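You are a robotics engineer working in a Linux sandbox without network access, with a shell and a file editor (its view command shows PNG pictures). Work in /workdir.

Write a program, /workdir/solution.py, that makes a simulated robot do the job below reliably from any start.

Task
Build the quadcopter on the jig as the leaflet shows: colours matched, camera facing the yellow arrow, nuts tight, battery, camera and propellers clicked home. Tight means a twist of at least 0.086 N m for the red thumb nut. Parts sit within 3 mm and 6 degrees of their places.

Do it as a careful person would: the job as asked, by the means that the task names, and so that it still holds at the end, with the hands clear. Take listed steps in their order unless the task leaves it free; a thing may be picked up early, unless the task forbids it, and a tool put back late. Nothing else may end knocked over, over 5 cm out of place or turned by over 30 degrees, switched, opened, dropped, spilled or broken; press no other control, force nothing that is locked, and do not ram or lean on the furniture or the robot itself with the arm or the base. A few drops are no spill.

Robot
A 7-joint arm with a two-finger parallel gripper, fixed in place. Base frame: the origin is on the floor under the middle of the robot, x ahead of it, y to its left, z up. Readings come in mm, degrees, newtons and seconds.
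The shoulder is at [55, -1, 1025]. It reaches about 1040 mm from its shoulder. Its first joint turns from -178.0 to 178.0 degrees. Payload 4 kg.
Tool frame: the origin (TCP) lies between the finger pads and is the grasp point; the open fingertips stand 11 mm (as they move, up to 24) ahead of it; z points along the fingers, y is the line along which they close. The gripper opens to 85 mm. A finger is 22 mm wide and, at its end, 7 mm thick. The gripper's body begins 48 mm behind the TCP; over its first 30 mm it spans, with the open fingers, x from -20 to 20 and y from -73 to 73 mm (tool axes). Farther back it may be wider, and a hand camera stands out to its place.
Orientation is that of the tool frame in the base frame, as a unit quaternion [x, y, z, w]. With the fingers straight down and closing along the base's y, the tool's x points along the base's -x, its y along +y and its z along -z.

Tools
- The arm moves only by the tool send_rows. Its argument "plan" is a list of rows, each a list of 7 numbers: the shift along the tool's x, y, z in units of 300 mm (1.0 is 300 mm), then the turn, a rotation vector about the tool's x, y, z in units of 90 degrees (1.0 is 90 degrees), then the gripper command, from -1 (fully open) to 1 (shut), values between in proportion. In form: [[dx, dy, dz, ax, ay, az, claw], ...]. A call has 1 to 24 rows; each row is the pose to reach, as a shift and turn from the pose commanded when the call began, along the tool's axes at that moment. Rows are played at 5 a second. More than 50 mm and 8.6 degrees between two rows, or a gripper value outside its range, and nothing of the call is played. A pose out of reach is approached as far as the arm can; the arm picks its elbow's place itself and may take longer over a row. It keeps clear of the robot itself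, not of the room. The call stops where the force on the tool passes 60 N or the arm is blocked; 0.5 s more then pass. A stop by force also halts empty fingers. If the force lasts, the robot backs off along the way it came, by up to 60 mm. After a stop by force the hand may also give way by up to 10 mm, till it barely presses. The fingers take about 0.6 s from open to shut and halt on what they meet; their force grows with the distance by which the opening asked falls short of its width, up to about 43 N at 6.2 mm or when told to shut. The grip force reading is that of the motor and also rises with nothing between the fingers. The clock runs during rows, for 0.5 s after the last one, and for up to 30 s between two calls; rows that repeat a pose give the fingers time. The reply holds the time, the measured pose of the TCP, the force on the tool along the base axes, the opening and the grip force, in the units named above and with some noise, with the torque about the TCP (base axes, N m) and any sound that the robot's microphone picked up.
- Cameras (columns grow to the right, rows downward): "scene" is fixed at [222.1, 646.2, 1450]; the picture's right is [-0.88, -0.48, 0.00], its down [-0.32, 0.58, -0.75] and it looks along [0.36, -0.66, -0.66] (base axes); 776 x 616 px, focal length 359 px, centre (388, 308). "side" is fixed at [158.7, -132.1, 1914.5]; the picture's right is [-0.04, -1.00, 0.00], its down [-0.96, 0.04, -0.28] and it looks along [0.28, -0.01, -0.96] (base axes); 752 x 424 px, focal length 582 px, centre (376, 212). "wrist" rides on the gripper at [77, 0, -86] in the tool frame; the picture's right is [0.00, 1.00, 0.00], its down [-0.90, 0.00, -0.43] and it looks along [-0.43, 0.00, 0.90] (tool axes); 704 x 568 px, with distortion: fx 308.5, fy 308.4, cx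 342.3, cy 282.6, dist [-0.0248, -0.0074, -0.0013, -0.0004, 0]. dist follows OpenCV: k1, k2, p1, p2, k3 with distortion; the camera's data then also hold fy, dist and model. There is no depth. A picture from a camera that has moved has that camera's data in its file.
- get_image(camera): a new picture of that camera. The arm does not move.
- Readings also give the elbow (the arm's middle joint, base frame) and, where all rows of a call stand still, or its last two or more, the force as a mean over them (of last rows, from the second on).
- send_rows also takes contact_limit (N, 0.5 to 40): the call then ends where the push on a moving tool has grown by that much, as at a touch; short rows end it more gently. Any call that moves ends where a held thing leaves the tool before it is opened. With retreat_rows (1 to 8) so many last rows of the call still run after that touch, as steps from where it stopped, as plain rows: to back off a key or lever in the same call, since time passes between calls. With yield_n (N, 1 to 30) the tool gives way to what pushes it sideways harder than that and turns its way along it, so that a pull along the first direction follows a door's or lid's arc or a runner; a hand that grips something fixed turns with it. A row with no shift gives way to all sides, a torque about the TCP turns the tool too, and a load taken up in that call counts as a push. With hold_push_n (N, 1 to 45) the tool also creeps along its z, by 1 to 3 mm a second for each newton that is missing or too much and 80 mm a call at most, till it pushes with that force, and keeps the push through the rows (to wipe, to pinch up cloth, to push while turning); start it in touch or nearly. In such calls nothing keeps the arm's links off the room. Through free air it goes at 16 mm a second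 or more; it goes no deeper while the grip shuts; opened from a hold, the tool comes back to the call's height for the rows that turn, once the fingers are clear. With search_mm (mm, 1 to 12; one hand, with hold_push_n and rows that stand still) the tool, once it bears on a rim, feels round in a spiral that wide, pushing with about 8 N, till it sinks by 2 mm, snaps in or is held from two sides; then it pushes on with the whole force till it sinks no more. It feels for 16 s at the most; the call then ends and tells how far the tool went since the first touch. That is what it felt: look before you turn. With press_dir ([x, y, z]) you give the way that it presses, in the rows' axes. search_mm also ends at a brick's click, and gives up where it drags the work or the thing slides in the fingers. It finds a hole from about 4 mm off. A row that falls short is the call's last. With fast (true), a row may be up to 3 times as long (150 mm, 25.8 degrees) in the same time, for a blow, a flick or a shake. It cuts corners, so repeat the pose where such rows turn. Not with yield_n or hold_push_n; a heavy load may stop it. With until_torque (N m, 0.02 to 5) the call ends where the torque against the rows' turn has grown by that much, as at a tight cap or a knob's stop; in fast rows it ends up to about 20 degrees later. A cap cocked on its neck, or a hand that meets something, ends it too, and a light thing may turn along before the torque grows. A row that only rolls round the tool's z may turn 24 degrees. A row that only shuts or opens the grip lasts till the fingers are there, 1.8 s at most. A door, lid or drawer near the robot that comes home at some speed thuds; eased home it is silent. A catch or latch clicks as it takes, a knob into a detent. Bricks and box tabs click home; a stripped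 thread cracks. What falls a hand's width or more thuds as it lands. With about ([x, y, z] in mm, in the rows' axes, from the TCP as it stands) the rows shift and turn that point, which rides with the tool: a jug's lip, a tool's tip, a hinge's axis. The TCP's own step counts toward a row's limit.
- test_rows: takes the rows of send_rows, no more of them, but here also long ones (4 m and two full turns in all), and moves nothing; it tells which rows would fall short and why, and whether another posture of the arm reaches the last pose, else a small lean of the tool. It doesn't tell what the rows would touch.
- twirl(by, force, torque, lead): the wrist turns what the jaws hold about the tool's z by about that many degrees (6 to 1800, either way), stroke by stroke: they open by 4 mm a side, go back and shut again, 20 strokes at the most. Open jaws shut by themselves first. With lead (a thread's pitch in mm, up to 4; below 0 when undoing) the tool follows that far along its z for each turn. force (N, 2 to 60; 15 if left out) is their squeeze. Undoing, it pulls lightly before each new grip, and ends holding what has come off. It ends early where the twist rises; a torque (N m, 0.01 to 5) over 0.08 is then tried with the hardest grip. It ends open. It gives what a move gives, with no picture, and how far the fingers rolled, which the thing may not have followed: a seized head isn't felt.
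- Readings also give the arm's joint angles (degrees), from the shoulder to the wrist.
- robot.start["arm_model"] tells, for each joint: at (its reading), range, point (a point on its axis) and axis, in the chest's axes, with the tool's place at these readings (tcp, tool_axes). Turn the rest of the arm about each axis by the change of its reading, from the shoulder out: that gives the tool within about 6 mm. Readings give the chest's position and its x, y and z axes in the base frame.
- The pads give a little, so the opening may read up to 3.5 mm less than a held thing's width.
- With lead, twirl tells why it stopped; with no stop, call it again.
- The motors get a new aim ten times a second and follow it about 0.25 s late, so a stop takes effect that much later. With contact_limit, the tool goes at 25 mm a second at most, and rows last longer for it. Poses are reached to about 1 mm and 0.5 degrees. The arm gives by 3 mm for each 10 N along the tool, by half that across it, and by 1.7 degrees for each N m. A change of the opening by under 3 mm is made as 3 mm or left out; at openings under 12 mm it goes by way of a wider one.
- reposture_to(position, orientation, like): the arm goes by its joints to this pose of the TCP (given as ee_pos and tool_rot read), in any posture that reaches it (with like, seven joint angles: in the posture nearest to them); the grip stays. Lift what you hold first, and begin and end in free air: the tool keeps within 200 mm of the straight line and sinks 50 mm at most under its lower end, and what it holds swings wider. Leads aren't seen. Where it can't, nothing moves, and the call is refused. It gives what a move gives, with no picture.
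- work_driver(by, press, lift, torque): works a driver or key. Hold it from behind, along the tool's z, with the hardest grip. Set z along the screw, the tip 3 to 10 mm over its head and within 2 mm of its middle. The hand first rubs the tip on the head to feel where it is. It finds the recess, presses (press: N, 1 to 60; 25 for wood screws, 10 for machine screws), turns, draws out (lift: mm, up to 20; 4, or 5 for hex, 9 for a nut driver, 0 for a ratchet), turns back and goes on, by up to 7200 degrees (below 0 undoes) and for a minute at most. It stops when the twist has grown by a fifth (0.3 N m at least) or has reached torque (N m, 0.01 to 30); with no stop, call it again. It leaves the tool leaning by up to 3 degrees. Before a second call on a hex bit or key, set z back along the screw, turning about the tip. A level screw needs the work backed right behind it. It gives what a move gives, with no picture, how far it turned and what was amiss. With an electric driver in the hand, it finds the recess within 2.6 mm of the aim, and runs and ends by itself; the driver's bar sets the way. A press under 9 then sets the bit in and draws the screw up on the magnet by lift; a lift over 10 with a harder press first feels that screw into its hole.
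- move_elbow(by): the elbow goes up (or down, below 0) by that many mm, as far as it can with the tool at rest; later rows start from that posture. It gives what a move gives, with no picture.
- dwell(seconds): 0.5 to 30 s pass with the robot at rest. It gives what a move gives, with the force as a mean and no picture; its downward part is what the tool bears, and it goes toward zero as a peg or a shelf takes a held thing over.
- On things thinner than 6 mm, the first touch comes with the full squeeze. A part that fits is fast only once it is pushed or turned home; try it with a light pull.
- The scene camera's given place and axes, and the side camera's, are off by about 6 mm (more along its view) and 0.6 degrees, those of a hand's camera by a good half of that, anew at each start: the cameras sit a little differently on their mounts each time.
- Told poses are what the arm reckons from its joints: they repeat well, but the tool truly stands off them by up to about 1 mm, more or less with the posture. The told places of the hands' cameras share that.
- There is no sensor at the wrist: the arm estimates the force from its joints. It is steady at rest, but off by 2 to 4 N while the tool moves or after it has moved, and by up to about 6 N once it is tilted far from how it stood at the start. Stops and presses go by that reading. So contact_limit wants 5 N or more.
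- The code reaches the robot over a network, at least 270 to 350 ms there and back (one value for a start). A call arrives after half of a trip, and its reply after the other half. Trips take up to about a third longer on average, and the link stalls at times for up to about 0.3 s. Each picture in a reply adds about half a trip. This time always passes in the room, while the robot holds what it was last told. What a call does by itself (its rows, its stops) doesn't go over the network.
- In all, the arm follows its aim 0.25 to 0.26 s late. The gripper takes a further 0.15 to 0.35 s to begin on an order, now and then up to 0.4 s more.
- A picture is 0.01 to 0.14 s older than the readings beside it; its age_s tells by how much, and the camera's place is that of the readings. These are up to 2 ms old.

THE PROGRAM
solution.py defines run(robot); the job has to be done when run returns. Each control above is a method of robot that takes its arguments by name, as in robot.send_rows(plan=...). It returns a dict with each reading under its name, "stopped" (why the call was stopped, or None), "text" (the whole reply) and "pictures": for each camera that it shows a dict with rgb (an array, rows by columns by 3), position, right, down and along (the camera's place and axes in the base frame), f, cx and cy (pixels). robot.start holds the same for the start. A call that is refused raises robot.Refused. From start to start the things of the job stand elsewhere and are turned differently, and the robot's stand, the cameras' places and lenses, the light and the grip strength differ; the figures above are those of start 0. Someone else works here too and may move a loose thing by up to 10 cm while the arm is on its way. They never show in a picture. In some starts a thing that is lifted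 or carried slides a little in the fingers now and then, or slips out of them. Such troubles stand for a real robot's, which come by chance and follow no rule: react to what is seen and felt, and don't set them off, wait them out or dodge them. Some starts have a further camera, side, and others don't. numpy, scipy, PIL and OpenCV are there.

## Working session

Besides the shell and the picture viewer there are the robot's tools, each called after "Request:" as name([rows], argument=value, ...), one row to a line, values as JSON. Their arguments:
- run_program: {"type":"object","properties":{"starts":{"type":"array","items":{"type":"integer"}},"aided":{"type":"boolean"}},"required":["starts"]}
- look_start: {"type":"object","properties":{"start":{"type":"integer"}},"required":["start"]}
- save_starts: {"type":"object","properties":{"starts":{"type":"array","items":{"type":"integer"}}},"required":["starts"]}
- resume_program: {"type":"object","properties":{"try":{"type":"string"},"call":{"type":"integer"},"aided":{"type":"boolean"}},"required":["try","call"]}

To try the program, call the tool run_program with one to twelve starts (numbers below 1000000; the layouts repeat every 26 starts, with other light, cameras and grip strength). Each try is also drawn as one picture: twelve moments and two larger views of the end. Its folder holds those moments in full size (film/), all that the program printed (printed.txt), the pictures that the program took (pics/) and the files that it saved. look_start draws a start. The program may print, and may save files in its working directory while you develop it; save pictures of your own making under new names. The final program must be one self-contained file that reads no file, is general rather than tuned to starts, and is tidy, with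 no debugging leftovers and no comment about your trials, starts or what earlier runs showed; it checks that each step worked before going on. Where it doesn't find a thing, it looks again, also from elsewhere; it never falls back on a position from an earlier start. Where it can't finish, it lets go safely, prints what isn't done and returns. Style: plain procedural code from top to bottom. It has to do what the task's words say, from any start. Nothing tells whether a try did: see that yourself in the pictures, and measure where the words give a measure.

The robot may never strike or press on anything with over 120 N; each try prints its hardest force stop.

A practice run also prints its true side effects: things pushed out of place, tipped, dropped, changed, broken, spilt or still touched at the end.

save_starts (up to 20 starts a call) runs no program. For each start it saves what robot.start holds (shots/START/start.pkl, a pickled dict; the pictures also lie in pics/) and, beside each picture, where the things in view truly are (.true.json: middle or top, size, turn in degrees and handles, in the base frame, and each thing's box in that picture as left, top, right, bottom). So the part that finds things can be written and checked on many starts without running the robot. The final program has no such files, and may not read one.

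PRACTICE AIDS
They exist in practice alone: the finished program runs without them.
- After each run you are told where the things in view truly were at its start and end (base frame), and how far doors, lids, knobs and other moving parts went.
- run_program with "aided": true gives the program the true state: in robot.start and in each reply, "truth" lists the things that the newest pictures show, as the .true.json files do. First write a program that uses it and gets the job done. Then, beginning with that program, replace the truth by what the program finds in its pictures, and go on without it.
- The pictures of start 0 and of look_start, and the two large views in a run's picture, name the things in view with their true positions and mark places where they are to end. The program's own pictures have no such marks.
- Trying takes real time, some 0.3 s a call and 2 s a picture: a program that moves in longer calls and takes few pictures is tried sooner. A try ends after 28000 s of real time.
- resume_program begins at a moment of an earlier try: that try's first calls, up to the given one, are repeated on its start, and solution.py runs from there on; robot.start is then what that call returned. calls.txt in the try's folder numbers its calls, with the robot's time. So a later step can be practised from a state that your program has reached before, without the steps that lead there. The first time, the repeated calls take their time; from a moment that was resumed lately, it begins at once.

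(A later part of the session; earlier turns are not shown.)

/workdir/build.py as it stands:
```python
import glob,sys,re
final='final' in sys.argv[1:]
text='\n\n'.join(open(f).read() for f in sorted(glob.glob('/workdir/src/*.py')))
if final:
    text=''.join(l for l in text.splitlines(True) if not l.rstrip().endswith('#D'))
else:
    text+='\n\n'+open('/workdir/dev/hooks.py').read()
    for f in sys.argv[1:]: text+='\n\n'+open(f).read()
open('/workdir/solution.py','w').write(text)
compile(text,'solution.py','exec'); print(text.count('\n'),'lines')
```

```bash
cd /workdir && cat src/j_job.py src/d_kit.py
```

```text
# ---------------------------------------------------------------- fitting the parts

TWIST = 0.18  # N m, twice what counts as tight
PITCH = 0.8  # mm, the studs' thread
SINK = 0.8  # mm that the fingers may have to go lower than reckoned


def line_up(job, base, seat):
    """Holds the thing over its seat, sees how both really stand, and returns the tool's pose for the seat."""
    travel(job, lifted(base["pose"] @ seat @ inverse(job.in_hand), job.held["kind"]["entry"] + 12))
    view = look(job)
    if not see_in_hand(job, view):
        raise RuntimeError(f"the {job.held['name']} has slid in the fingers")
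    error, held = UPRIGHT, dict(job.held, pose=view["tool"] @ job.in_hand)
    for thing in [job.jig] + [base] * (base["name"] in ("plate", "deck")):
        T, support = fit_pose(thing["kind"], [view], error @ thing["pose"], (0.4, 0.4, 0.02, 0.005, 0.005, 0.02), (5, 3, 2),
                              others(job, thing, job.held) + [held])
        log("base", thing["name"], support, offset(T, error @ thing["pose"]))  #D
        if support > SEEN + 0.1:
            error = T @ inverse(thing["pose"])
    return error @ base["pose"] @ seat @ inverse(job.in_hand)


def lower_onto(job, base, seat):
    """Lowers the held thing until it rests where it should, feeling round for the way in where it doesn't."""
    kind = job.held["kind"]
    job.clicked = False
    for _ in range(2):
        at = line_up(job, base, seat)
        move(job, lifted(at, kind["entry"] + 5))
        feel_to(job, lifted(at, -3))
        log("lowered", job.held["name"], offset(job.tool, at))  #D
        if job.tool[2, 3] - at[2, 3] > kind["proud"] + 2 and not job.clicked:
            press(job, 10, search_mm=3)
            log("searched", job.held["name"], offset(job.tool, at))  #D
        if job.clicked or job.tool[2, 3] - at[2, 3] < min((kind["proud"] + kind["entry"]) / 2, kind["proud"] + 4):
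            return
        ease_off(job)
        move(job, lifted(job.aim, at[2, 3] - job.aim[2, 3] + kind["entry"] + 12))
    raise RuntimeError(f"the {job.held['name']} doesn't go in")


def click_home(job):
    """Presses ever harder until it clicks."""
    for force in (12, 22, 33, 45):
        if not job.clicked:
            press(job, force)


def over_nut(job, point, gap):
    """The upright tool with its fingertips at this point, and most of the last joint's turn ahead of it."""
    poses = [pose(point) @ turn(z=yaw) @ turn(x=180) @ shift(z=-tip_reach(gap)) for yaw in range(0, 360, 10)]
    return min(poses, key=lambda T: abs(joints_for(job, T)[0][6] - 75))


def screw_home(job, goal):
    """Twirls the nut in the fingers down its stud, with the fingertips just above the deck's walls."""
    nut, turned = job.held, 0.0
    point = np.r_[(job.tool @ job.in_hand)[:2, 3], goal[2, 3] + 3.8]
    ease_off(job)
    job.held, nut["pose"] = None, goal
    set_gap(job, 28)
    for _ in range(5):
        play(job, sweep(job, job.aim, over_nut(job, point, 17)))
        reply = take_in(job, job.robot.twirl(by=720, force=15, torque=TWIST, lead=PITCH / 2))
        job.aim, turned = job.tool, turned + reply["fingers rolled"]
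        job.claw = 1 - 2 * job.gap / OPEN
        if "twist" in (reply["stopped"] or ""):
            break
    log("twirled", turned, reply["stopped"])  #D
    move(job, job.aim @ shift(z=-HOVER))
    return "twist" in (reply["stopped"] or "")


def follow(job, thing, views):
    """Notes how a fitted part stands within its play."""
    T, support = fit_pose(thing["kind"], views, thing["pose"], (1, 1, 0.02, 0.005, 0.005, 0.5), (6, 4, 2, 2), others(job, thing))
    log("follow", thing["name"], support, offset(T, thing["pose"])[[0, 1, 5]])  #D
    if support > SEEN + 0.1:
        thing["pose"] = T
    return support


def is_off(thing, T, place):
    off = offset(T, place)
    return np.linalg.norm(off[:3]) > 2.8 or np.linalg.norm(off[3:5]) > 4 or (abs(off[5]) > 5 and thing["name"] != "nut")


def sits(job, thing, base, seat):
    """Looks whether a part is in its place, and notes how it and the parts that bear others stand."""
    thing["pose"] = base["pose"] @ seat
    views = look_at(job, thing["pose"][:3, 3])
    for part in [thing] + [t for t in others(job) if t["placed"] and t["name"].split()[-1] in ("jig", "plate", "arm", "deck")]:
        follow(job, part, views)
    T, support = refine(thing["kind"], views, thing["pose"], others(job, thing))
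    log("seated", thing["name"], support, offset(T, base["pose"] @ seat))  #D
    if support < SEEN or is_off(thing, T, base["pose"] @ seat):
        thing["pose"] = T
        return False
    return True


def check_work(job, fitted):
    """After a mishap over the jig: takes a part that is clearly out of its place, and all later ones, for loose again."""
    views = look_at(job, job.jig["pose"][:3, 3], 230)
    for index, (part, (_, bearer, seat)) in enumerate(zip(fitted[1:], STEPS), 1):
        support = follow(job, part, views)
        if support < SURE:
            T, elsewhere = locate(dict(part["kind"], heights=ANY_HEIGHT), views, others(job, part), around(part["pose"][:3, 3], 60),
                                  part["kind"]["lies"][:1], [part["pose"]])
            log("check", part["name"], support, elsewhere, T is not None and offset(T, part["pose"]))  #D
            if elsewhere > max(support + 0.2, SURE):
                part["pose"] = T
        if is_off(part, part["pose"], fitted[bearer]["pose"] @ seat):
            for thing in fitted[index:]:
                thing["placed"], thing["dropped"] = False, True
            return fitted[:index]
    return fitted


def recover(job, height):
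    """Leaves the hand empty and clear of the work."""
    for _ in range(2):
        try:
            ease_off(job)
            if job.held:
                park(job)
            play(job, line(job.aim, raised(job, job.aim, TABLE + height)))
            return
        except (RuntimeError, job.robot.Refused) as trouble:
            print("While letting go:", trouble)


def fit_part(job, name, base, seat):
    """Brings a part of this kind to its seat, given in the frame of the part that bears it, and makes it fast."""
    thing = next_part(job, name)
    inspect(job, thing)
    turns = [turn(z=angle) for angle in range(0, 360, max(thing["kind"]["period"], 30))]
    goal = take(job, thing, [lifted(base["pose"] @ seat @ T, -SINK) for T in turns], 0, 21.0 if name == "nut" else 56.0)
    if goal is None:
        set_aside(job, thing)
        return None
    goal = lifted(goal, SINK)
    lower_onto(job, base, inverse(base["pose"]) @ goal)
    fast = True
    if name == "nut":
        fast = screw_home(job, goal)
    else:
        if thing["kind"]["proud"]:
            click_home(job)
        let_go(job, job.grip["open"])
        fast = job.clicked or not thing["kind"]["proud"]
    thing["placed"] = (sits(job, thing, base, seat) or job.clicked) and fast
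    if not thing["placed"]:
        thing["dropped"] = True
        raise RuntimeError(f"the {name} isn't home")
    return thing


# ---------------------------------------------------------------- the job

PARTS = (("green propeller", 2), ("orange propeller", 2), ("green arm", 2), ("orange arm", 2), ("battery", 1),
         ("nut", 4), ("deck", 1), ("plate", 1), ("camera", 1))
COLOURS = ("green", "orange") * 2
# The leaflet's steps: the part, the step whose part bears it (0 is the jig), and its seat there.
STEPS = ([("plate", 0, shift(z=10.35))]
         + [(colour + " arm", 1, turn(z=angle) @ shift(76, 0, 3)) for angle, colour in zip(CORNERS, COLOURS)]
         + [("deck", 1, shift(z=8))]
         + [("nut", 6, turn(z=angle) @ shift(STUD_RADIUS, 0, 10)) for angle in CORNERS]
         + [("battery", 6, shift(0, -12, 16.1)), ("camera", 6, shift(0, 55, 17.4))]
         + [(colour + " propeller", 2 + i, shift(MOTOR_X, 0, 27.4)) for i, colour in enumerate(COLOURS)])


def set_up(job):
    find_bench(job, survey(job, 0))
    job.things += [{"name": name, "kind": job.kit[name], "pose": None, "placed": False, "dropped": False, "tried": [], "views": []}
                   for name, count in PARTS for _ in range(count)]
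    take_stock(job)


def build(job):
    fitted, tries, mishap = [job.jig], [0] * len(STEPS), False
    while len(fitted) <= len(STEPS):
        name, bearer, seat = STEPS[len(fitted) - 1]
        tries[len(fitted) - 1] += 1
        if tries[len(fitted) - 1] > 14:
            raise LookupError(f"the {name} can't be fitted")
        try:
            if mishap:
                fitted, mishap = check_work(job, fitted), False
                continue
            thing = fit_part(job, name, fitted[bearer], seat)
            fitted += [thing] if thing else []
            log("STEP", len(fitted) - 1, name, truth_of(job, name))  #D
        except (RuntimeError, job.robot.Refused) as trouble:
            print("Trying again:", trouble)
            log("TROUBLE", trouble)  #D
            mishap = len(fitted) > 1 and apart(job.tool, job.jig["pose"])[0] < 190
            recover(job, 60)


def run(robot):
    job = start_job(robot)
    try:
        set_up(job)
        build(job)
        print("The quadcopter is built.")
    except (RuntimeError, LookupError, robot.Refused) as trouble:
        print(f"Not done: {trouble}. Not fitted:", ", ".join(thing["name"] for thing in job.things if not thing["placed"]))
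    recover(job, 180)
# ---------------------------------------------------------------- the kinds of things

UPRIGHT, OVER = np.eye(4), turn(x=180)
ON_SIDES, ON_ENDS = [turn(y=90), turn(y=-90)], [turn(x=90), turn(x=-90)]
ASIDES = (0, -3.5, 3.5, -7, 7)


def spread_out(points, count):
    return points[np.random.default_rng(0).permutation(len(points))[:count]]


def make_lie(shape, T, key, period):
    """A way of lying on a level top, with points on each paint and beside it as seen from above."""
    T = shift(z=-apply(T, shape["corners"])[:, 2].min()) @ T
    pitch = max(1.2, shape["radius"] / 35)
    axis = np.arange(-shape["radius"] - 6 * pitch, shape["radius"] + 6 * pitch, pitch)
    grid = np.stack(np.meshgrid(axis, axis, [0.0]), -1)[:, :, 0]
    eye = 1e5 * UP
    reach, which, _ = cast(shape, apply(inverse(T), eye), (grid - eye).reshape(-1, 3) @ T[:3, :3])
    paints = np.where(np.isfinite(reach), shape["paint"][which], "").reshape(grid.shape[:2])
    heights = (eye[2] * (1 - np.minimum(reach, 1))).reshape(paints.shape)
    probes, mark = [], None
    for paint in sorted(set(paints.ravel()) & (set(HUES) | {"black", "white"})):
        outside, nearest = distance_transform_edt(paints != paint, return_indices=True)
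        depth = distance_transform_edt(paints == paint)
        points = grid + heights[tuple(nearest)][..., None] * UP
        beside = spread_out(points[(outside >= 2.5) & (outside <= 5)], 40)
        if paint == "white":
            probes.append(("rim", spread_out(points[depth == 1], 40), beside))
            beside = beside[:0]
        probes.append((paint, spread_out(points[depth > 0], 40), beside))
        if paint == key:
            middle = np.linalg.norm(points - points[depth > 0].mean(axis=0), axis=2)
            mark = points.reshape(-1, 3)[(depth - 0.01 * middle).argmax()]
    step = np.clip(400 / shape["radius"], 4, 10)
    return {"pose": T, "probes": probes, "mark": mark, "yaws": np.arange(0, period, step)}


def jaw(centre, across, width, half_length, half_height, bite, cost=0.0, skews=(0,), asides=(0,)):
    """The grips on two faces, given their middle, the heading of the line between them, their size and the best bite.

    A grip is the tool's pose in the thing's frame. With skew, the pads meet the faces at an angle and square them up;
    with aside, they take them off their own middle."""
    grips = []
    for flip, pitch, skew, aside in itertools.product((0, 180), range(-180, 180, 5), skews, asides):
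        sine, cosine = np.abs(np.sin(np.radians([pitch, 90 - pitch])))
        depth = bite - half_height * cosine - half_length * sine
        hand = shift(*centre) @ turn(z=across - 90 + flip) @ turn(y=pitch) @ turn(x=180)
        grips.append({"tool": hand @ shift(aside, 0, depth - tip_reach(width)), "skew": hand @ turn(x=skew) @ inverse(hand),
                      "gap": width, "bite": bite, "centre": centre,
                      "cost": cost + abs(skew) / 3 + abs(aside) / 6 - 0.01 * inverse(hand)[0, 3]})
    return grips


def make_kind(solids, key, period=360, turns=(), heights=(0,), grips=(), entry=0.0, proud=0.0):
    """key: the paint that gives it away; period: its symmetry; turns: its other ways of lying; heights: what it may lie on;
    entry: how far above its place it can first meet anything; proud: where it rests until it is pressed or screwed home."""
    shape = make_shape(solids, 2.0 if len(grips) else 4.0)
    lies = [make_lie(shape, UPRIGHT, key, period)] + [make_lie(shape, T, key, period if T is OVER else 360) for T in turns]
    return {"shape": shape, "key": key, "period": period, "lies": lies, "heights": heights,
            "grips": grips, "entry": entry, "proud": proud}


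def make_kit():
    ends = jaw((0, 57, 1.5), 0, 36, 11, 1.5, 6, 1.0) + jaw((0, -57, 1.5), 0, 36, 11, 1.5, 6, 1.0)
    studs = [j for a in range(0, 360, 90) for j in jaw(apply(turn(z=a), (0, 30, 10)), a, 65, 0, 6.5, 11, 3.0)]
    walls = jaw((0, 0, 7.5), 0, 36.8, 11, 4.5, 8) + [j for a in (0, 90) for j in jaw((0, 55, 7), a, 27, 11, 3.9, 7, 1.0)]
    bell = [j for a in range(-90, 90, 15) for j in jaw((MOTOR_X, 0, 17.9), a, 28, 0, 5.5, 11, abs(a) / 30)]
    kit = {"jig": make_kind(jig_solids(("green", "orange") * 2), "yellow"),
           "leaflet": dict(make_kind(leaflet_solids(), "wood"), berth=12),
           "plate": make_kind(plate_solids(), "black", 180, [OVER], (0, 9, 17),
                              jaw((0, 0, 1.5), 0, 50.3, 0, 1.5, 6) + ends + studs, 7),
           "deck": make_kind(deck_solids(), "black", 360, [OVER], (0, 9, 17), walls + [dict(j, cost=j["cost"] + 2) for j in ends], 9),
           "nut": make_kind(nut_solids(), "red", 1, [OVER, ON_SIDES[0]], (0, 8.6),
                            [j for a in range(0, 180, 15) for j in jaw((0, 0, 2.3), a, 17.4, 0, 4.7, 8, asides=ASIDES)], 9, 4.5),
           "battery": make_kind(battery_solids(), "blue", 180, ON_SIDES + [OVER], (0, 9),
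                                jaw((0, 0, 0), 0, 29.4, 11, 11, 14) + jaw((0, 0, 0), 90, 68, 11, 12, 14, 2.0), 9, 2.2),
           "camera": make_kind(camera_solids(), "black", 360, ON_SIDES + [OVER, ON_ENDS[0]], (0, 9),
                               jaw((0, 0, 2), 0, 20, 9, 11, 15) + jaw((0, 4.15, 5.1), 90, 28.3, 4.5, 4.5, 12, 0.5, asides=ASIDES), 8, 1.5)}
    for colour in ("green", "orange"):
        kit[colour + " arm"] = make_kind(arm_solids(colour), colour, 360, ON_ENDS, (0, 9), bell, 17)
        kit[colour + " propeller"] = make_kind(propeller_solids(colour), colour, 180, (), (0, 9, 20),
                                               jaw((0, 0, 0), 90, 14.1, 0, 4, 6.5, skews=range(-24, 25, 4)), 13, 1.5)
    return kit
```

```bash
cd /workdir && cat src/a_geometry.py src/b_shapes.py
```

```text
import functools
import itertools
from types import SimpleNamespace

import cv2
import numpy as np
from scipy.ndimage import distance_transform_edt
from scipy.spatial import ConvexHull, cKDTree
from scipy.spatial.transform import Rotation

UP = np.array([0.0, 0.0, 1.0])


# ---------------------------------------------------------------- poses (4 x 4, mm, degrees)

def pose(at=(0, 0, 0), rot=None):
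    T = np.eye(4)
    T[:3, 3] = at
    if rot is not None:
        T[:3, :3] = rot
    return T


def shift(x=0.0, y=0.0, z=0.0):
    return pose((x, y, z))


def turn(x=0.0, y=0.0, z=0.0):
    """The pose that turns by this rotation vector."""
    return pose(rot=cv2.Rodrigues(np.radians([float(x), float(y), float(z)]))[0])


def lifted(T, height):
    return shift(z=height) @ T


def inverse(T):
    return pose(-T[:3, :3].T @ T[:3, 3], T[:3, :3].T)


def apply(T, points):
    return np.asarray(points, float) @ T[:3, :3].T + T[:3, 3]


def unit(v):
    return v / np.maximum(np.linalg.norm(v, axis=-1, keepdims=True), 1e-12)


def rotvec(T):
    return Rotation.from_matrix(T[:3, :3]).as_rotvec(degrees=True)


def angle_between(a, b):
    return float(np.degrees(np.arccos(np.clip(unit(a) @ unit(b), -1, 1))))


def heading(v):
    return float(np.degrees(np.arctan2(v[1], v[0])))


def apart(A, B):
    """Distance and angle between two poses."""
    return float(np.linalg.norm(A[:3, 3] - B[:3, 3])), float(np.linalg.norm(rotvec(inverse(A) @ B)))


def nudged(T, step):
    """T shifted by step[:3] and turned about its own origin by step[3:], both in the outer axes."""
    return pose(T[:3, 3] + step[:3], turn(*step[3:])[:3, :3] @ T[:3, :3])


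def offset(T, origin):
    """The step that nudges origin into T."""
    return np.r_[T[:3, 3] - origin[:3, 3], rotvec(T @ inverse(origin))]


def between(A, B, share):
    return nudged(A, offset(B, A) * share)


# ---------------------------------------------------------------- shapes: unions of convex solids

def solid(corners, paint):
    return np.asarray(corners, float), paint


def prism(outline, z0, z1, paint):
    return solid([(x, y, z) for x, y in outline for z in (z0, z1)], paint)


def block(x0, x1, y0, y1, z0, z1, paint):
    return prism([(x0, y0), (x1, y0), (x1, y1), (x0, y1)], z0, z1, paint)


def lathe(profile, paint, x=0.0, y=0.0, sides=16):
    """A round solid from (radius, height) pairs."""
    a = np.arange(sides) * 2 * np.pi / sides
    return solid([(x + r * np.cos(t), y + r * np.sin(t), z) for r, z in profile for t in a], paint)


def rod(radius, z0, z1, paint, x=0.0, y=0.0, sides=16):
    return lathe([(radius, z0), (radius, z1)], paint, x, y, sides)


def rounded(half_x, half_y, radius):
    a = np.radians([0, 30, 60, 90])
    return [(sx * (half_x - radius + radius * np.cos(t)), sy * (half_y - radius + radius * np.sin(t)))
            for sx in (-1, 1) for sy in (-1, 1) for t in a]


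def moved(T, solids):
    return [(apply(T, corners), paint) for corners, paint in solids]


def make_shape(solids, spacing=2.0):
    """Face planes of every solid, and points along every edge with the two faces that meet there."""
    all_planes, edges = [], []
    for index, (corners, _) in enumerate(solids):
        hull = ConvexHull(corners)
        planes = hull.equations[np.unique(hull.equations.round(5) + 0.0, axis=0, return_index=True)[1]]
        all_planes.append(planes)
        for i, triangle in enumerate(hull.simplices):
            for k, j in enumerate(hull.neighbors[i]):
                n1, n2 = hull.equations[i, :3], hull.equations[j, :3]
                if j > i and n1 @ n2 < 0.9999:
                    a, b = corners[np.delete(triangle, k)]
                    length = np.linalg.norm(b - a)
                    count = max(1, round(length / spacing))
                    for share in (np.arange(count) + 0.5) / count:
                        edges.append(np.r_[a + (b - a) * share, (b - a) / length, n1, n2, index])
    edges = np.array(edges)
    corners = np.vstack([c for c, _ in solids])
    return {"solids": solids, "paint": np.array([p for _, p in solids]), "corners": corners,
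            "planes": np.vstack(all_planes), "first": np.cumsum([0] + [len(p) for p in all_planes[:-1]]),
            "point": edges[:, 0:3], "tangent": edges[:, 3:6], "n1": edges[:, 6:9], "n2": edges[:, 9:12],
            "rim": np.vstack([edges[:, 0:3], corners]), "box": np.array([corners.min(axis=0), corners.max(axis=0)]),
            "radius": float(np.linalg.norm(corners, axis=1).max())}


def cast(shape, origin, rays):
    """First hit of each ray: distance in ray lengths (inf for none), solid and face normal."""
    planes, first = shape["planes"], shape["first"]
    height = planes[:, :3] @ origin + planes[:, 3]
    slope = rays @ planes[:, :3].T
    slope[np.abs(slope) < 1e-12] = 1e-12
    t = -height / slope
    entering = np.where(slope < 0, t, -np.inf)
    enter = np.maximum.reduceat(entering, first, axis=1)
    leave = np.minimum.reduceat(np.where(slope > 0, t, np.inf), first, axis=1)
    enter = np.where((enter < leave) & (enter > 0), enter, np.inf)
    which = enter.argmin(axis=1)
    reach = enter[np.arange(len(rays)), which]
    return reach, which, planes[(entering == reach[:, None]).argmax(axis=1), :3]


def clearance(shape, points):
    """How far each point lies outside the shape, at least (below zero: inside)."""
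    height = points @ shape["planes"][:, :3].T + shape["planes"][:, 3]
    return np.maximum.reduceat(height, shape["first"], axis=1).min(axis=1)
# ---------------------------------------------------------------- the kit's shapes (nose along +y)

CORNERS = (45, 135, 225, 315)
STUD_RADIUS = 42.43
MOTOR_X = 44.0
TABLE = 740.0


def mirrored(points):
    return [(x, side * y) for x, y in points for side in (1, -1)]


def pillow(half_x, y0, y1, z0, z1, bevel, paint):
    return solid([(x + sx * bevel * (i != 0), y + sy * bevel * (i != 1), z + sz * bevel * (i != 2))
                  for x, sx in ((-half_x, 1), (half_x, -1)) for y, sy in ((y0, 1), (y1, -1))
                  for z, sz in ((z0, 1), (z1, -1)) for i in range(3)], paint)


def guide(half_length, inner, z0, bend, top, paint):
    """A wall at y = inner with a lead-in at its top."""
    section = ((0, z0), (2.9, z0), (2.9, top), (1.6, top), (0, bend))
    return solid([(x, inner + y, z) for x in (-half_length, half_length) for y, z in section], paint)


def star_solids():
    lobes = [moved(turn(z=a), [prism(rounded(53, 10, 4), 0, 3, "black")])[0] for a in (45, 135)]
    return [prism(rounded(18, 70, 4), 0, 3, "black")] + lobes


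def plate_solids():
    solids = star_solids()
    for a in CORNERS:
        solids += moved(turn(z=a), [lathe([(2.5, 3), (2.5, 16.7), (1.2, 20)], "steel", STUD_RADIUS, sides=8),
                                    lathe([(2, 3), (2, 5), (1, 7.6)], "steel", 22, sides=8)])
    return solids


def deck_solids():
    solids = star_solids()
    for a in (0, 180):
        solids += moved(shift(y=-12) @ turn(z=a), [guide(11, 34.5, 3, 9.5, 12, "yellow")])
        solids += moved(turn(z=a + 90), [guide(11, 15.5, 3, 9.5, 12, "yellow")])
    for a in (0, 90, 180, 270):
        solids += moved(shift(y=55) @ turn(z=a), [guide(13.5, 10.6, 3, 8.4, 10.8, "yellow")])
    return solids


def arm_solids(colour):
    return [prism(mirrored([(-62.5, 5), (-59.5, 8), (-21, 8), (4, 6)]), 0, 5, "black"),
            prism(mirrored([(4, 6), (24, 7.3)]), 0, 5, "black"),
            prism(mirrored([(24, 7.3), (35, 14), (53, 14), (61, 6)]), 0, 5, "black"),
            block(-2, 6.7, -6.5, 6.5, 0.01, 6.8, "black"), rod(10, 5, 12.3, "black", MOTOR_X),
            rod(14, 12.3, 23.4, colour, MOTOR_X, sides=24),
            lathe([(2.5, 23.4), (2.5, 35), (1.8, 36)], "steel", MOTOR_X, sides=8)]


def nut_solids():
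    return [rod(5.1, -7, -2, "red"), rod(8.7, -2.3, 7, "red", sides=20),
            rod(3.3, 6, 7.05, "dark", sides=12), rod(2.7, -7.05, -6, "dark", sides=12)]


def battery_solids():
    body = solid([(x, y, z) for x, z in rounded(14.7, 13, 2) for y in (-30.4, 30.4)], "blue")
    cap = [pillow(14.7, 30.4, 34, -13.1, 13.1, 1.2, "dark")]
    return [body] + cap + moved(turn(z=180), cap)


def camera_solids():
    return [pillow(10, -10, 10, -14.4, 14.4, 1.2, "white")] + moved(shift(z=5.1) @ turn(x=-90), [rod(6.6, 10, 18.3, "black")])


def propeller_solids(colour):
    blade = prism(mirrored([(5, 5.3), (18, 8.1), (33, 9.2), (48, 7.4), (63.5, 3.9)]), -0.5, 0.5, colour)
    pitch = 13 if colour == "green" else -13
    return [rod(7.05, -4, 4, colour)] + [moved(turn(z=a) @ turn(x=pitch), [blade])[0] for a in (0, 180)]


def jig_solids(colours):
    solids = [block(-119, 119, -119, 119, -9.7, 0, "wood"), block(-12.5, 12.5, -66, 66, 0, 10, "grey"),
              prism([(-19.2, 81.2), (19.2, 81.2), (0, 110)], 0, 0.1, "yellow")]
    solids += [rod(2, 10, 17, "steel", 0, y, 8) for y in (-57, 57)]
    for a, colour in zip(CORNERS, colours):
        solids += moved(turn(z=a), [rod(7, 0, 10, "grey", STUD_RADIUS), block(110.5, 129.5, -18.8, 18.8, 0, 13.3, colour)])
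        for side in (0, 180):
            solids += moved(turn(z=a) @ shift(120) @ turn(z=side), [guide(9.5, 15.7, 13.3, 16.5, 20.1, colour)])
    return solids


def leaflet_solids():
    """The leaning sheet with its tan pictures; the origin is the middle of its lower edge."""
    pictures = [[(68, 15), (129, 15), (129, 76), (68, 76)], [(-145, 27), (-84, 9), (-58, 57), (-118, 76)],
                [(-203, 93), (98, 93), (98, 160), (-203, 160)]]
    sheet = solid([(x, y, z) for x in (-211, 211) for y, z in ((0, 0), (150, 260), (190, 0))], "paper")
    return [sheet] + moved(turn(x=60), [prism(outline, 0, 0.5, "wood") for outline in pictures])


def tip_reach(gap):
    """How far the fingertips stand ahead of the TCP."""
    return np.sqrt(57.5 ** 2 - (gap / 2 - 5.7) ** 2) - 33.7


def finger_solids(gap, room=0.0):
    h, t = gap / 2, tip_reach(gap)
    links = [(11, [(h, t), (h + 7, t), (h + 7, t - 38), (h, t - 38)]),
             (8, [(h + 7, t - 5), (h + 11, t - 7), (h + 13, t - 24), (h + 18, t - 38), (h + 7, t - 38)]),
             (14, [(h + 2, t - 38), (h + 15, t - 38), (h + 35, t - 44), (h + 35, t - 55), (h + 1, t - 55)]),
             (19.5, [(h + 1, t - 47), (h + 15, t - 47), (20, -95), (6, -95)]),
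             (14, [(h + 24, t - 47), (h + 36, t - 47), (73, -78), (70, -95), (52, -95)])]
    finger = [solid([(x, y + room * (y > h + 3), z) for y, z in section for x in (-half - room, half + room)], "hand")
              for half, section in links]
    return finger + moved(turn(z=180), finger) + [block(-20, 20, -45, 45, -80, -50, "hand")]


@functools.lru_cache(maxsize=None)
def hand_shape(gap, room=0.0):
    """Fingers, wrist and hand camera in the tool frame, with this much room to the sides."""
    return make_shape(finger_solids(gap, room) + [rod(48, -330, -78, "hand", sides=8), block(40, 102, -24, 24, -125, -72, "hand"),
                                                  block(40, 100, -50, 50, -190, -125, "hand"),
                                                  block(-66, -40, -24, 24, -130, -80, "hand")], 4.0)
```

```bash
cd /workdir && cat src/c_fitting.py src/e_finding.py
```

```text
# ---------------------------------------------------------------- pictures

def make_view(picture):
    """A picture with its colours scaled so that the table top is (1, 1, 1)."""
    rgb = picture["rgb"].astype(np.float32)
    sample = rgb[::4, ::4].reshape(-1, 3)
    top, low = sample.max(axis=1), sample.min(axis=1)
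    pale = (top - low < 0.2 * top) & (top > 0.6 * np.percentile(top, 95))
    white = np.median(sample[pale], axis=0) if pale.any() else np.full(3, 200.0)
    level = max(white.mean(), 0.9 * np.percentile(top, 90))
    u, _, v = np.linalg.svd(np.array([picture["right"], picture["down"], picture["along"]]).T)
    return {"rgb": rgb / np.float32(white * level / white.mean()), "told": pose(picture["position"], u @ v),
            "focal": np.array([picture["f"], picture.get("fy", picture["f"])]),
            "centre": np.array([picture["cx"], picture["cy"]]), "dist": picture.get("dist", np.zeros(5)),
            "hidden": np.zeros(rgb.shape[:2], np.uint8), "paints": {}}


def project(view, points):
    """Pixels of points given in the camera's frame."""
    depth = np.maximum(points[..., 2], 1e-3)
    x, y = points[..., 0] / depth, points[..., 1] / depth
    k1, k2, p1, p2, k3 = view["dist"]
    r = np.minimum(x * x + y * y, 3.0)
    scale = 1 + r * (k1 + r * (k2 + r * k3))
    xy, xx, yy = np.clip(x * y, -3, 3), np.minimum(x * x, 3), np.minimum(y * y, 3)
    bent = np.stack([x * scale + 2 * p1 * xy + p2 * (r + 2 * xx), y * scale + p1 * (r + 2 * yy) + 2 * p2 * xy], -1)
    return np.clip(bent * view["focal"] + view["centre"], -9000, 9000)


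def sample(image, pixels):
    flat = pixels.reshape(-1, 2).astype(np.float32)
    count = len(flat)
    grid = np.resize(flat, (count // 256 + 1, 256, 2))
    values = cv2.remap(image, grid, None, cv2.INTER_LINEAR, borderMode=cv2.BORDER_REPLICATE)
    return values.reshape(-1, *image.shape[2:])[:count].reshape(pixels.shape[:-1] + image.shape[2:])


def in_sight(view, pixels):
    rows, columns = view["hidden"].shape
    inside = (pixels[..., 0] > 4) & (pixels[..., 0] < columns - 5) & (pixels[..., 1] > 4) & (pixels[..., 1] < rows - 5)
    return inside & (sample(view["hidden"], pixels) == 0)


HUES = {"red": (-20, 8, 0.35), "orange": (8, 25, 0.5), "wood": (25, 42, 0.22), "yellow": (42, 62, 0.3),
        "green": (85, 165, 0.28), "blue": (200, 245, 0.28)}


def likeness(rgb, paint):
    """From 0 to 1: how well these colours suit a paint."""
    hsv = cv2.cvtColor(np.float32(rgb).reshape(-1, 1, 3), cv2.COLOR_RGB2HSV).reshape(rgb.shape)
    hue, value = hsv[..., 0], hsv[..., 2]
    vivid = hsv[..., 1] * value / (value + 0.06)

    def above(x, limit, soft):
        return np.clip(0.5 + (x - limit) / soft, 0, 1)

    if paint in HUES:
        low, high, least = HUES[paint]
        off = np.abs((hue - (low + high) / 2 + 180) % 360 - 180)
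        return above(-off, (low - high) / 2, 4) * above(vivid, 0.9 * least, 0.12)
    if paint == "black":
        return above(-vivid, -0.25, 0.15) * above(-value, -0.55, 0.25)
    if paint == "dark":
        return above(-value, -0.6, 0.25)
    if paint == "grey":
        return above(-vivid, -0.25, 0.15)
    if paint == "white":
        return above(-vivid, -0.18, 0.1) * above(value, 0.5, 0.25)
    return np.ones_like(value)


# ---------------------------------------------------------------- fitting shapes to edges

def outline(view, shape, T, blockers=()):
    """The shape's edge points that show at pose T (camera frame), with the paint on either side."""
    eye = inverse(T)[:3, 3]
    ray = shape["point"] - eye
    front1, front2 = (shape["n1"] * ray).sum(1) < 0, (shape["n2"] * ray).sum(1) < 0
    crease = front1 & front2 & ((shape["n1"] * shape["n2"]).sum(1) < 0.5)
    index = np.flatnonzero((front1 != front2) | crease)
    index = index[in_sight(view, project(view, apply(T, shape["point"][index])))]
    if len(index):
        index = index[cast(shape, eye, ray[index])[0] > 1 - 0.15 / np.linalg.norm(ray[index], axis=1)]
    blockers = [(other, inverse(U) @ T) for other, U in blockers]
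    for other, local in blockers:
        if len(index):
            index = index[cast(other, apply(local, eye), ray[index] @ local[:3, :3].T)[0] > 0.997]
    if not len(index):
        return None
    ray, tangent = ray[index], shape["tangent"][index]
    across = unit(np.cross(ray, tangent))
    across *= np.sign(((shape["n1"] + shape["n2"])[index] * across).sum(1, keepdims=True) + 1e-9)
    step = across * np.linalg.norm(ray, axis=1, keepdims=True) * 1.2 / view["focal"][0]
    sides = []
    for rays in (ray - step, ray + step):
        reach, which, normal = cast(shape, eye, rays)
        sides.append((np.where(np.isfinite(reach), shape["paint"][which], ""), normal))
    (inner, n_in), (outer, n_out) = sides
    same = inner == outer
    keep = (inner != "") & (inner != "steel") & (outer != "steel") & (~same | ((n_in * n_out).sum(1) < 0.5))
    nearest, behind = np.full(len(index), np.inf), np.full(len(index), "")
    for other, local in blockers:
        reach, which, _ = cast(other, apply(local, eye), (ray + step) @ local[:3, :3].T)
        nearest, behind = np.minimum(reach, nearest), np.where(reach < nearest, other["paint"][which], behind)
    keep &= (outer != "") | (behind != inner)
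    if not keep.any():
        return None
    return {"point": shape["point"][index[keep]], "tangent": tangent[keep], "across": across[keep],
            "inner": inner[keep], "outer": outer[keep], "border": ~same[keep]}


def find_edges(view, edges, T, span):
    """For each edge point the likeliest edge in the picture within span pixels across it."""
    pixel = project(view, apply(T, edges["point"]))
    along = unit(project(view, apply(T, edges["point"] + 0.1 * edges["tangent"])) - pixel)
    normal = along[:, ::-1] * (1, -1)
    outward = project(view, apply(T, edges["point"] + 0.1 * edges["across"])) - pixel
    normal *= np.sign((normal * outward).sum(1, keepdims=True))
    steps = np.arange(-2 * span - 5, 2 * span + 6) / 2
    line = pixel[:, None] + steps[None, :, None] * normal[:, None]
    colours = sum(sample(view["rgb"], line + k * along[:, None]) for k in (-1, 0, 1)) / 3
    slope = np.linalg.norm(colours[:, 5:-3] - colours[:, 3:-5], axis=2)
    inside, outside = colours[:, :-8], colours[:, 8:]
    suits = np.ones_like(slope)
    for paint in set(edges["inner"]):
        rows = edges["inner"] == paint
        suits[rows] = likeness(inside[rows], paint)
        if paint in ("black", "dark"):
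            rows = rows & edges["border"]
            suits[rows] *= outside[rows].max(axis=2) > 1.1 * inside[rows].max(axis=2)
        elif paint != "white":
            suits[rows] *= 1 - 0.7 * likeness(outside[rows], paint) * edges["border"][rows, None]
    for paint in set(edges["outer"]) - {""}:
        rows = edges["outer"] == paint
        suits[rows] *= 0.2 + 0.8 * likeness(outside[rows], paint)
    left, middle, right = slope[:, :-2], slope[:, 1:-1], slope[:, 2:]
    wide = np.linalg.norm(outside - inside, axis=2)[:, 1:-1]
    sharp = np.clip((middle / (wide + 1e-6) - 0.25) / 0.1, 0, 1)
    strength = np.where((middle >= left) & (middle > right), suits[:, 1:-1] * sharp * middle / (middle + 0.05), 0)
    strength *= (middle > 0.02) & in_sight(view, line[:, 5:-5])
    steps = steps[5:-5]
    best = (strength * np.exp(-0.5 * (steps / span) ** 2)).argmax(axis=1)
    rows = np.arange(len(best))
    a, b, c = left[rows, best], middle[rows, best], right[rows, best]
    where = steps[best] + 0.25 * np.clip((c - a) / np.maximum(2 * b - a - c, 1e-9), -1, 1)
    weight = strength[rows, best] * np.where(edges["border"], 1.0, 0.4)
    return pixel + where[:, None] * normal, normal, np.where(strength[rows, best] > 0.15, weight, 0.0)


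def as_seen(view, edges, T):
    """Those edge points that the picture bears out, each moved to where exactly it shows."""
    target, normal, weight = find_edges(view, edges, T, 2)
    here, beside = (project(view, apply(T, edges["point"] + k * edges["across"])) for k in (0, 1))
    way = ((target - here) * normal).sum(1) / np.maximum(((beside - here) * normal).sum(1), 0.1)
    return {key: values[weight > 0] for key, values in dict(edges, point=edges["point"] + way[:, None] * edges["across"]).items()}


def fit_edges(edges_at, views, place, spread, spans):
    """Least squares over the pictures. In camera k the pose is T = place(x, k) and edges_at(T, k) show; x has the prior spread.

    Returns x and the share of the outline that lies on edges."""
    spread = np.asarray(spread, float)
    x, support = np.zeros(len(spread)), 0.0
    for span in spans:
        found = []
        for k, view in enumerate(views):
            T = place(x, k)
            edges = edges_at(T, k)
            if edges:
                found.append((k, edges, *find_edges(view, edges, T, span)))
        if not found:
            return x, 0.0

        def misses(y):
            return np.concatenate([((project(views[k], apply(place(y, k), edges["point"])) - target) * normal).sum(1)
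                                   for k, edges, target, normal, _ in found])

        weight = np.concatenate([f[4] for f in found])
        border = np.concatenate([f[1]["border"] for f in found])
        miss = misses(x)
        jacobian = np.stack([(misses(x + 0.01 * e) - miss) / 0.01 for e in np.eye(len(x))], axis=1)
        step = np.zeros(len(x))
        for scale in np.array([0.6, 0.4, 0.25, 0.2, 0.2]) * span:
            robust = weight / (1 + ((miss + jacobian @ step) / max(scale, 0.6)) ** 2) ** 2
            step = -np.linalg.solve(jacobian.T @ (jacobian * robust[:, None]) + np.diag(spread ** -2),
                                    jacobian.T @ (robust * miss) + x / spread ** 2)
        x = x + step
        support = float(((np.abs(miss + jacobian @ step) < 1.0) & (weight > 0))[border].sum() / max(border.sum(), 20))
    return x, support
# ---------------------------------------------------------------- finding things in pictures

PRINTED = {"blue": 35, "wood": 13}  # paints that bear print, and its width in pixels


def cover(view, mask, solids, T, margin):
    """Marks where these solids show at pose T (camera frame)."""
    for corners, _ in solids:
        points = apply(T, corners)
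        if points[:, 2].max() > 10:
            hull = cv2.convexHull(np.int32(project(view, points).round()))
            cv2.fillConvexPoly(mask, hull, 1)
            cv2.polylines(mask, [hull], True, 1, 2 * margin + 1)


def paint_map(view, paint, others=()):
    """How well each pixel suits a paint that none of the other things accounts for; nan where hidden."""
    if paint not in view["paints"]:
        if paint == "rim":
            grey = cv2.GaussianBlur(view["rgb"].mean(axis=2), (0, 0), 0.8)
            values = np.minimum(np.hypot(*np.gradient(grey)) / 0.03, 1)
        else:
            values = likeness(view["rgb"], paint)
        if paint in PRINTED:
            values = cv2.morphologyEx(values, cv2.MORPH_CLOSE, np.ones((PRINTED[paint],) * 2))
        view["paints"][paint] = np.uint8(255 * values)
    taken = np.zeros_like(view["hidden"])
    for other in others:
        solids = [s for s in other["kind"]["shape"]["solids"] if s[1] == paint or (paint == "black" and s[1] in ("grey", "dark"))]
        cover(view, taken, solids, inverse(view["pose"]) @ other["pose"], 2)
    values = np.float32(view["paints"][paint] * (1 - taken)) / 255
    values[view["hidden"] > 0] = np.nan
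    values[[0, -1]] = values[:, [0, -1]] = np.nan
    return values


def shown(views, maps, points):
    """The mean of the maps at these places, the nearer pictures counting more; nan where none shows them."""
    total, weights = np.zeros(points.shape[:-1], np.float32), np.zeros(points.shape[:-1], np.float32)
    for view, values in zip(views, maps):
        T = np.float32(inverse(view["pose"]))
        local = np.float32(points) @ T[:3, :3].T + T[:3, 3]
        value = sample(values, project(view, local))
        weight = np.where(np.isnan(value), 0, (400 / np.linalg.norm(local, axis=-1)) ** 4)
        total += np.nan_to_num(value) * weight
        weights += weight
    return total / np.where(weights > 0.03, weights, np.nan)


def colour_scores(views, maps, probes, poses):
    """From 0 to 1 for each pose: every paint is where it should be and not beside it."""
    scores = np.ones(len(poses))
    for paint, inside, beside in probes:
        points = np.vstack([inside, beside]) @ poses[:, :3, :3].transpose(0, 2, 1) + poses[:, None, :3, 3]
        values = shown(views, maps[paint], points)
        seen = np.isfinite(values)
        on, off = (np.nansum(values[:, part], axis=1) / np.maximum(seen[:, part].sum(axis=1), 1 + least)
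                   for part, least in ((slice(len(inside)), 0.7 * len(inside)), (slice(len(inside), None), 0)))
        scores *= np.maximum(on - 0.7 * off, 0.02) ** (1 / len(probes))
    return scores


def guesses(kind, lies, views, others, area, count):
    """So many likely poses for each way of lying, with the key paint over the area (points on the table), best first."""
    paints = {paint for lie in lies for paint, _, _ in lie["probes"]}
    maps = {paint: [paint_map(view, paint, others) for view in views] for paint in paints}
    best = []
    for lie in lies:
        marks = np.vstack([area + (height + lie["mark"][2]) * UP for height in kind["heights"]])
        suits = np.nan_to_num(shown(views, maps[kind["key"]], marks))
        marks = marks[suits > 0.35]
        turned = np.array([turn(z=yaw) @ pose(-lie["mark"]) for yaw in lie["yaws"]])
        poses = np.repeat(turned[None], len(marks), axis=0)
        poses[..., :3, 3] += marks[:, None]
        poses = poses.reshape(-1, 4, 4)
        for stride, keep in ((4, 3000), (1, 600)):
            probes = [(paint, inside[::stride], beside[::stride]) for paint, inside, beside in lie["probes"]]
            scores = np.concatenate([[]] + [colour_scores(views, maps, probes, poses[i:i + 8000])
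                                            for i in range(0, len(poses), 8000)])
            order = np.argsort(-scores)[:keep]
            poses, scores = poses[order], scores[order]
        distinct = []
        for score, T in zip(scores, poses):
            if score < 0.2 or len(distinct) == count:
                break
            if not any(np.linalg.norm((T - U)[:3, 3]) < 4 + kind["shape"]["radius"] / 5 and T[:3, 1] @ U[:3, 1] > 0.95
                       for _, U in distinct):
                distinct.append((score, T))
        best += [(score, T @ lie["pose"]) for score, T in distinct]
    return sorted(best, key=lambda guess: -guess[0])


def fit_pose(kind, views, T, spread, spans, others=()):
    """The pose near T that fits the pictures' edges, and the share of its outline that they bear out."""
    shape = kind["shape"]
    near = [o for o in others
            if np.linalg.norm((o["pose"] - T)[:3, 3]) < o["kind"]["shape"]["radius"] + shape["radius"] + 30]
    cameras = [inverse(view["pose"]) for view in views]
    blockers = [[(o["kind"]["shape"], camera @ o["pose"]) for o in near] for camera in cameras]
    x, support = fit_edges(lambda U, k: outline(views[k], shape, U, blockers[k]), views,
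                           lambda x, k: cameras[k] @ nudged(T, x), spread, spans)
    return nudged(T, x), support


def best_views(views, point, count):
    """The nearest pictures that show a place."""
    seeing = [v for v in views if in_sight(v, project(v, apply(inverse(v["pose"]), [point])))[0]]
    return sorted(seeing, key=lambda v: np.linalg.norm(v["pose"][:3, 3] - point))[:count]


def patch(T, x0, x1, y0, y1, pitch):
    """A grid of points on the table, laid out along T's axes."""
    points = apply(T, np.stack(np.meshgrid(np.arange(x0, x1, pitch), np.arange(y0, y1, pitch), [0]), -1).reshape(-1, 3))
    points[:, 2] = TABLE
    return points


def levelled(kind, T):
    """The nearest pose in which the thing lies level, that way of lying, and how far T is tilted from it."""
    lie = max(kind["lies"], key=lambda lie: (T @ inverse(lie["pose"]))[2, 2])
    up = (T @ inverse(lie["pose"]))[:3, 2]
    tilt = angle_between(up, UP)
    return nudged(T, np.r_[0, 0, 0, unit(np.cross(up, UP)) * tilt]), lie, tilt


def refine(kind, views, T, others, spans=(7, 4, 2, 2)):
    """Fits a pose freely, and takes the thing to lie level where that suits the pictures as well."""
    T, support = fit_pose(kind, views, T, (3, 3, 3, 4, 4, 4), spans, others)
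    level, _, tilt = levelled(kind, T)
    if tilt < 15:
        level, level_support = fit_pose(kind, views, level, (2, 2, 2, 0.01, 0.01, 3), (3, 2, 2), others)
        if level_support > support - 0.04:
            return level, level_support
    return T, support


def settle(kind, views, T, others, heights):
    """A thing that lies level at about one of these heights is taken to lie just there."""
    level, _, tilt = levelled(kind, T)
    rise = min((TABLE + height - lowest(kind["shape"], level) for height in heights), key=abs)
    if tilt > 2.5 or abs(rise) > 2.3:
        return T
    return fit_pose(kind, views, lifted(level, rise), (1, 1, 0.005, 0.01, 0.01, 1), (4, 2, 2), others)[0]


def locate(kind, views, others, area, lies, expected=()):
    """The best pose of such a thing over the area and how well the edges bear it out; None if there is none."""
    best = (0.0, None, 0.0)
    for T in list(expected) + [guess[1] for guess in guesses(kind, lies, views, others, area, 6 if len(lies) == 1 else 3)]:
        near = best_views(views, T[:3, 3], 3)
        T, support = refine(kind, near, T, others)
        _, lie, _ = levelled(kind, T)
        maps = {paint: [paint_map(view, paint, others) for view in near] for paint, _, _ in lie["probes"]}
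        score = colour_scores(near, maps, lie["probes"], (T @ inverse(lie["pose"]))[None])[0]
        DEBUG.append((round(score, 2), round(support, 2), T))  #D
        afloat = np.abs(lowest(kind["shape"], T) - TABLE - np.array(kind["heights"])).min()
        merit = support * min(score + 0.3, 0.75) * (1 - min(0.015 * afloat ** 2, 0.15))
        if merit > best[0]:
            best = (merit, T, support)
    return best[1:]
```

```bash
cd /workdir && cat dev/lg.py dev/offline.py dev/hooks.py; cat truths.py; ls runs | tail -20; python dev/lg.py 019 37 0 2000 'plan|inspect|TROUBLE|STEP|stock' | tail -50
```

```text
import sys,re,glob
# lg.py RUN START [from to] : whole log between call numbers, else the summary lines
f=glob.glob(f'/workdir/runs/{sys.argv[1]}_start{sys.argv[2]}/log.txt')[0]
a,b=(int(sys.argv[3]),int(sys.argv[4])) if len(sys.argv)>4 else (0,10**9)
full=len(sys.argv)>4 and len(sys.argv)==5; pat=sys.argv[-1] if len(sys.argv) in(4,6) else None
n=0
for l in open(f):
    m=re.match(r'   (\.|pic) (\d+)',l)
    if m: n=int(m.group(2))
    if not a<=n<=b: continue
    l=re.sub(r'array\(|np\.float64\(','',l.strip()); l=re.sub(r' +',' ',l).replace('[ ','[').replace(', ',' ')
    l=re.sub(r'(\.\d)\d+',r'\1',l) if not m and not re.match(r'(in hand|stock|inspect|hover|seated|base)',l) else l
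    l=re.sub(r"\{'stops so.*|the force on the tool changed by.*",'',l)
    if m:
        if full or (pat and re.search(pat,l)): print(l[:190])
    elif not pat or re.search(pat,l): print(n,l[:150])
from devfit import *
from truths import truth
KIT=make_kit()
def load(run,s=None):
    d=glob.glob(f'/workdir/runs/{run}_start{"*" if s is None else s}')[0]; st=pickle.load(open(d+'/state.pkl','rb'))
    job=SimpleNamespace(kit=KIT,things=[],jig=None,leaflet=None,survey=[],held=None,in_hand=None,claw=-1.0,gap=85.,shoulder=st['shoulder'],camera=st['camera'],told_camera=st['told_camera'],dir=d,st=st)
    for n,P,pl in st['things']:
        if n in('jig','leaflet'): t=dict(name=n,kind=KIT[n],pose=P,placed=True); setattr(job,n,t); job.things.append(t)
    return job
def pic(job,n):
    v=make_view(load_pic(sorted(glob.glob(f'{job.dir}/pics/*_wrist.png'),key=lambda f:int(f.split('/')[-1].split('_')[0]))[list(job.st['views']).index(n)-len(job.st['views'])])); v.update(job.st['views'][n]); v['n']=n
    v['tool']=pose(v['tool'][:3,3],v['told'][:3,:3]@job.told_camera[:3,:3].T)
    v['things']=[dict(name=a,kind=KIT[a],pose=P,placed=pl) for a,P,pl in v['things']]
    return mount_view(job,v)
def pics(job): return [pic(job,n) for n in job.st['views']]
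def plain(v): return (np.clip(v['rgb'][...,::-1]*0.8,0,1)*255).astype(np.uint8)
# dev-only helpers, appended to solution.py by build.py
import pickle, time, traceback, os
np.set_printoptions(precision=2, suppress=True, linewidth=220)
_LOG = {}
def log(*a):
    if 'f' not in _LOG: _LOG['f'] = open('log.txt', 'w')
    print(*[round(float(x), 2) if isinstance(x, (float, np.floating)) else x for x in a], file=_LOG['f'], flush=True)
_STD = ('stopped','text','clock','ee_pos','tool_rot','contact_force','moment','finger_gap','gripper_force','joint angles','elbow',"joints allow a turn about the tool's z of",'chest position','chest axes','pictures','arm_model','truth')
def log_reply(job, r):
    import sys
    f = sys._getframe(2); names = []
    while f and len(names) < 3: names.append(f.f_code.co_name); f = f.f_back
    _LOG['n'] = _LOG.get('n', -1) + 1
    log('   .', _LOG['n'], '<'.join(n for n in names if n != 'play'), r['clock'], r['ee_pos'], 'F', r['contact_force'], 'gap', r['finger_gap'], r['gripper_force'], 'q', [round(q) for q in r['joint angles']], (r.get('stopped') or '').replace('the force on the tool changed by as much as was asked; the commanded pose now lies on the row\'s line, as far along as the tool got','touch'), {k: v for k, v in r.items() if k not in _STD and k != 'mean force' and not k.startswith(('stopped','out of reach','stops so'))} or '')
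def log_view(job, view):
    _LOG['n'] += 1; view['n'] = _LOG['n']
    _LOG.setdefault('views', {})[view['n']] = dict(gap=view['gap'], tool=view['tool'], things=[(t['name'], t['pose'], t.get('placed')) for t in job.things], held=job.held and job.held['name'], in_hand=job.in_hand)
    log('   pic', view['n']); dump(job)
def dump(job):
    pickle.dump(dict(camera=job.camera, told_camera=job.told_camera, shoulder=job.shoulder, views=_LOG.get('views'), things=[(t['name'], t['pose'], t.get('placed')) for t in job.things]), open('state.pkl', 'wb'))
DEBUG = []
def truth_of(job, name): return round(time.time() - _LOG.setdefault('t0', time.time())), round(time.process_time())
def save_job(job, name):
    d = dict(vars(job)); d.pop('robot'); d.pop('kit'); d['n'] = _LOG['n']
    d['survey'] = [dict(v, rgb=np.float16(v['rgb']), paints={}) for v in job.survey]
    for t in job.things: t['views'] = []
    pickle.dump(d, open(name + '.job', 'wb')); log('SAVED', name, _LOG['n'])
def load_job(robot, path):
    import glob
    d = pickle.load(open(glob.glob('/workdir/runs/' + path + '.job')[0], 'rb')); job = SimpleNamespace(robot=robot, kit=make_kit(), **d)
    for v in job.survey: v['rgb'] = np.float32(v['rgb'])
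    for t in job.things: t['kind'] = job.kit[t['name']]
    _LOG['n'] = 0; job.clicked = False
    return job
import json,glob
def truth(s):
    T={}
    for f in sorted(glob.glob(f'shots/{s}/pics/*.true.json')):
        for t in json.load(open(f))['things']:
            T[(t['name'],tuple(t['centre']))]=t
    return list(T.values())
if __name__=='__main__':
    import collections
    for nm in ['studded','top deck','battery','camera']:
        print(nm)
        for s in range(26):
            for t in truth(s):
                if nm in t['name']: print('  ',s,t['centre'],t['size'],t['yaw'],t['tilt'],t['foot_top_z'])
013_start0
014_start0
015_start0
016_start0
017_start0
017_start1
017_start15
017_start24
018_start26
018_start27
018_start41
018_start50
019_start32
019_start34
019_start35
019_start36
019_start37
019_start42
019_start48
019_start51
423 plan battery inf 1500 None
423 plan battery inf 1500 None
423 plan battery inf 1500 None
423 plan battery inf 1500 None
423 plan battery inf 1500 None
423 TROUBLE there is no way to move the battery
. 425 set_gap<look_at<inspect 1413.8 [479.6 631.4 826.8] F [-1.8 -1.1 0.0] gap 84.7 0.0 q [50 57 -12 61 12 38 -2]
429 inspect battery 0.75 ([-0.53 0.27 0.57]) [460.41 707.99 752.65]) [0. 0. 1.]))
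429 plan battery inf 1500 None
429 plan battery inf 1500 None
429 plan battery inf 1500 None
429 plan battery inf 1500 None
429 plan battery inf 1500 None
429 plan battery inf 1500 None
429 plan battery inf 1500 None
429 plan battery inf 1500 None
429 TROUBLE there is no way to move the battery
. 431 set_gap<look_at<inspect 1421.4 [384.0 685.0 824.9] F [-0.9 0.1 -0.1] gap 84.7 0.0 q [62 57 -7 62 13 37 -13]
435 inspect battery 0.72 ([-0.3  -0.18 1.22]) [460.11 707.81 753.86]) [0.02 -0.02 1. ]))
435 plan battery inf 1500 None
435 plan battery inf 1500 None
435 plan battery inf 1500 None
435 plan battery inf 1500 None
435 plan battery inf 1500 None
435 plan battery inf 1500 None
435 plan battery inf 1500 None
435 plan battery inf 1500 None
435 TROUBLE there is no way to move the battery
. 437 set_gap<look_at<inspect 1429.1 [479.6 631.0 826.6] F [-2.2 -0.8 1.7] gap 84.7 0.2 q [50 57 -12 62 12 36 -2]
441 inspect battery 0.63 ([0.29 0.19 -0.13]) [460.4  708.  753.74]) [-0. 0. 1.]))
441 plan battery inf 1500 None
441 plan battery inf 1500 None
441 plan battery inf 1500 None
441 plan battery inf 1500 None
441 plan battery inf 1500 None
441 plan battery inf 1500 None
441 plan battery inf 1500 None
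441 plan battery inf 1500 None
441 TROUBLE there is no way to move the battery
. 443 set_gap<look_at<inspect 1436.5 [383.2 685.5 826.9] F [-1.2 -0.1 0.7] gap 84.7 0.1 q [62 57 -7 61 13 38 -13]
447 inspect battery 0.69 ([-0.21 -0.34 -0.34]) [460.19 707.66 753.39]) [-0. 0. 1.]))
447 plan battery inf 1500 None
447 plan battery inf 1500 None
447 plan battery inf 1500 None
447 plan battery inf 1500 None
447 plan battery inf 1500 None
447 plan battery inf 1500 None
447 plan battery inf 1500 None
447 plan battery inf 1500 None
447 TROUBLE there is no way to move the battery
```

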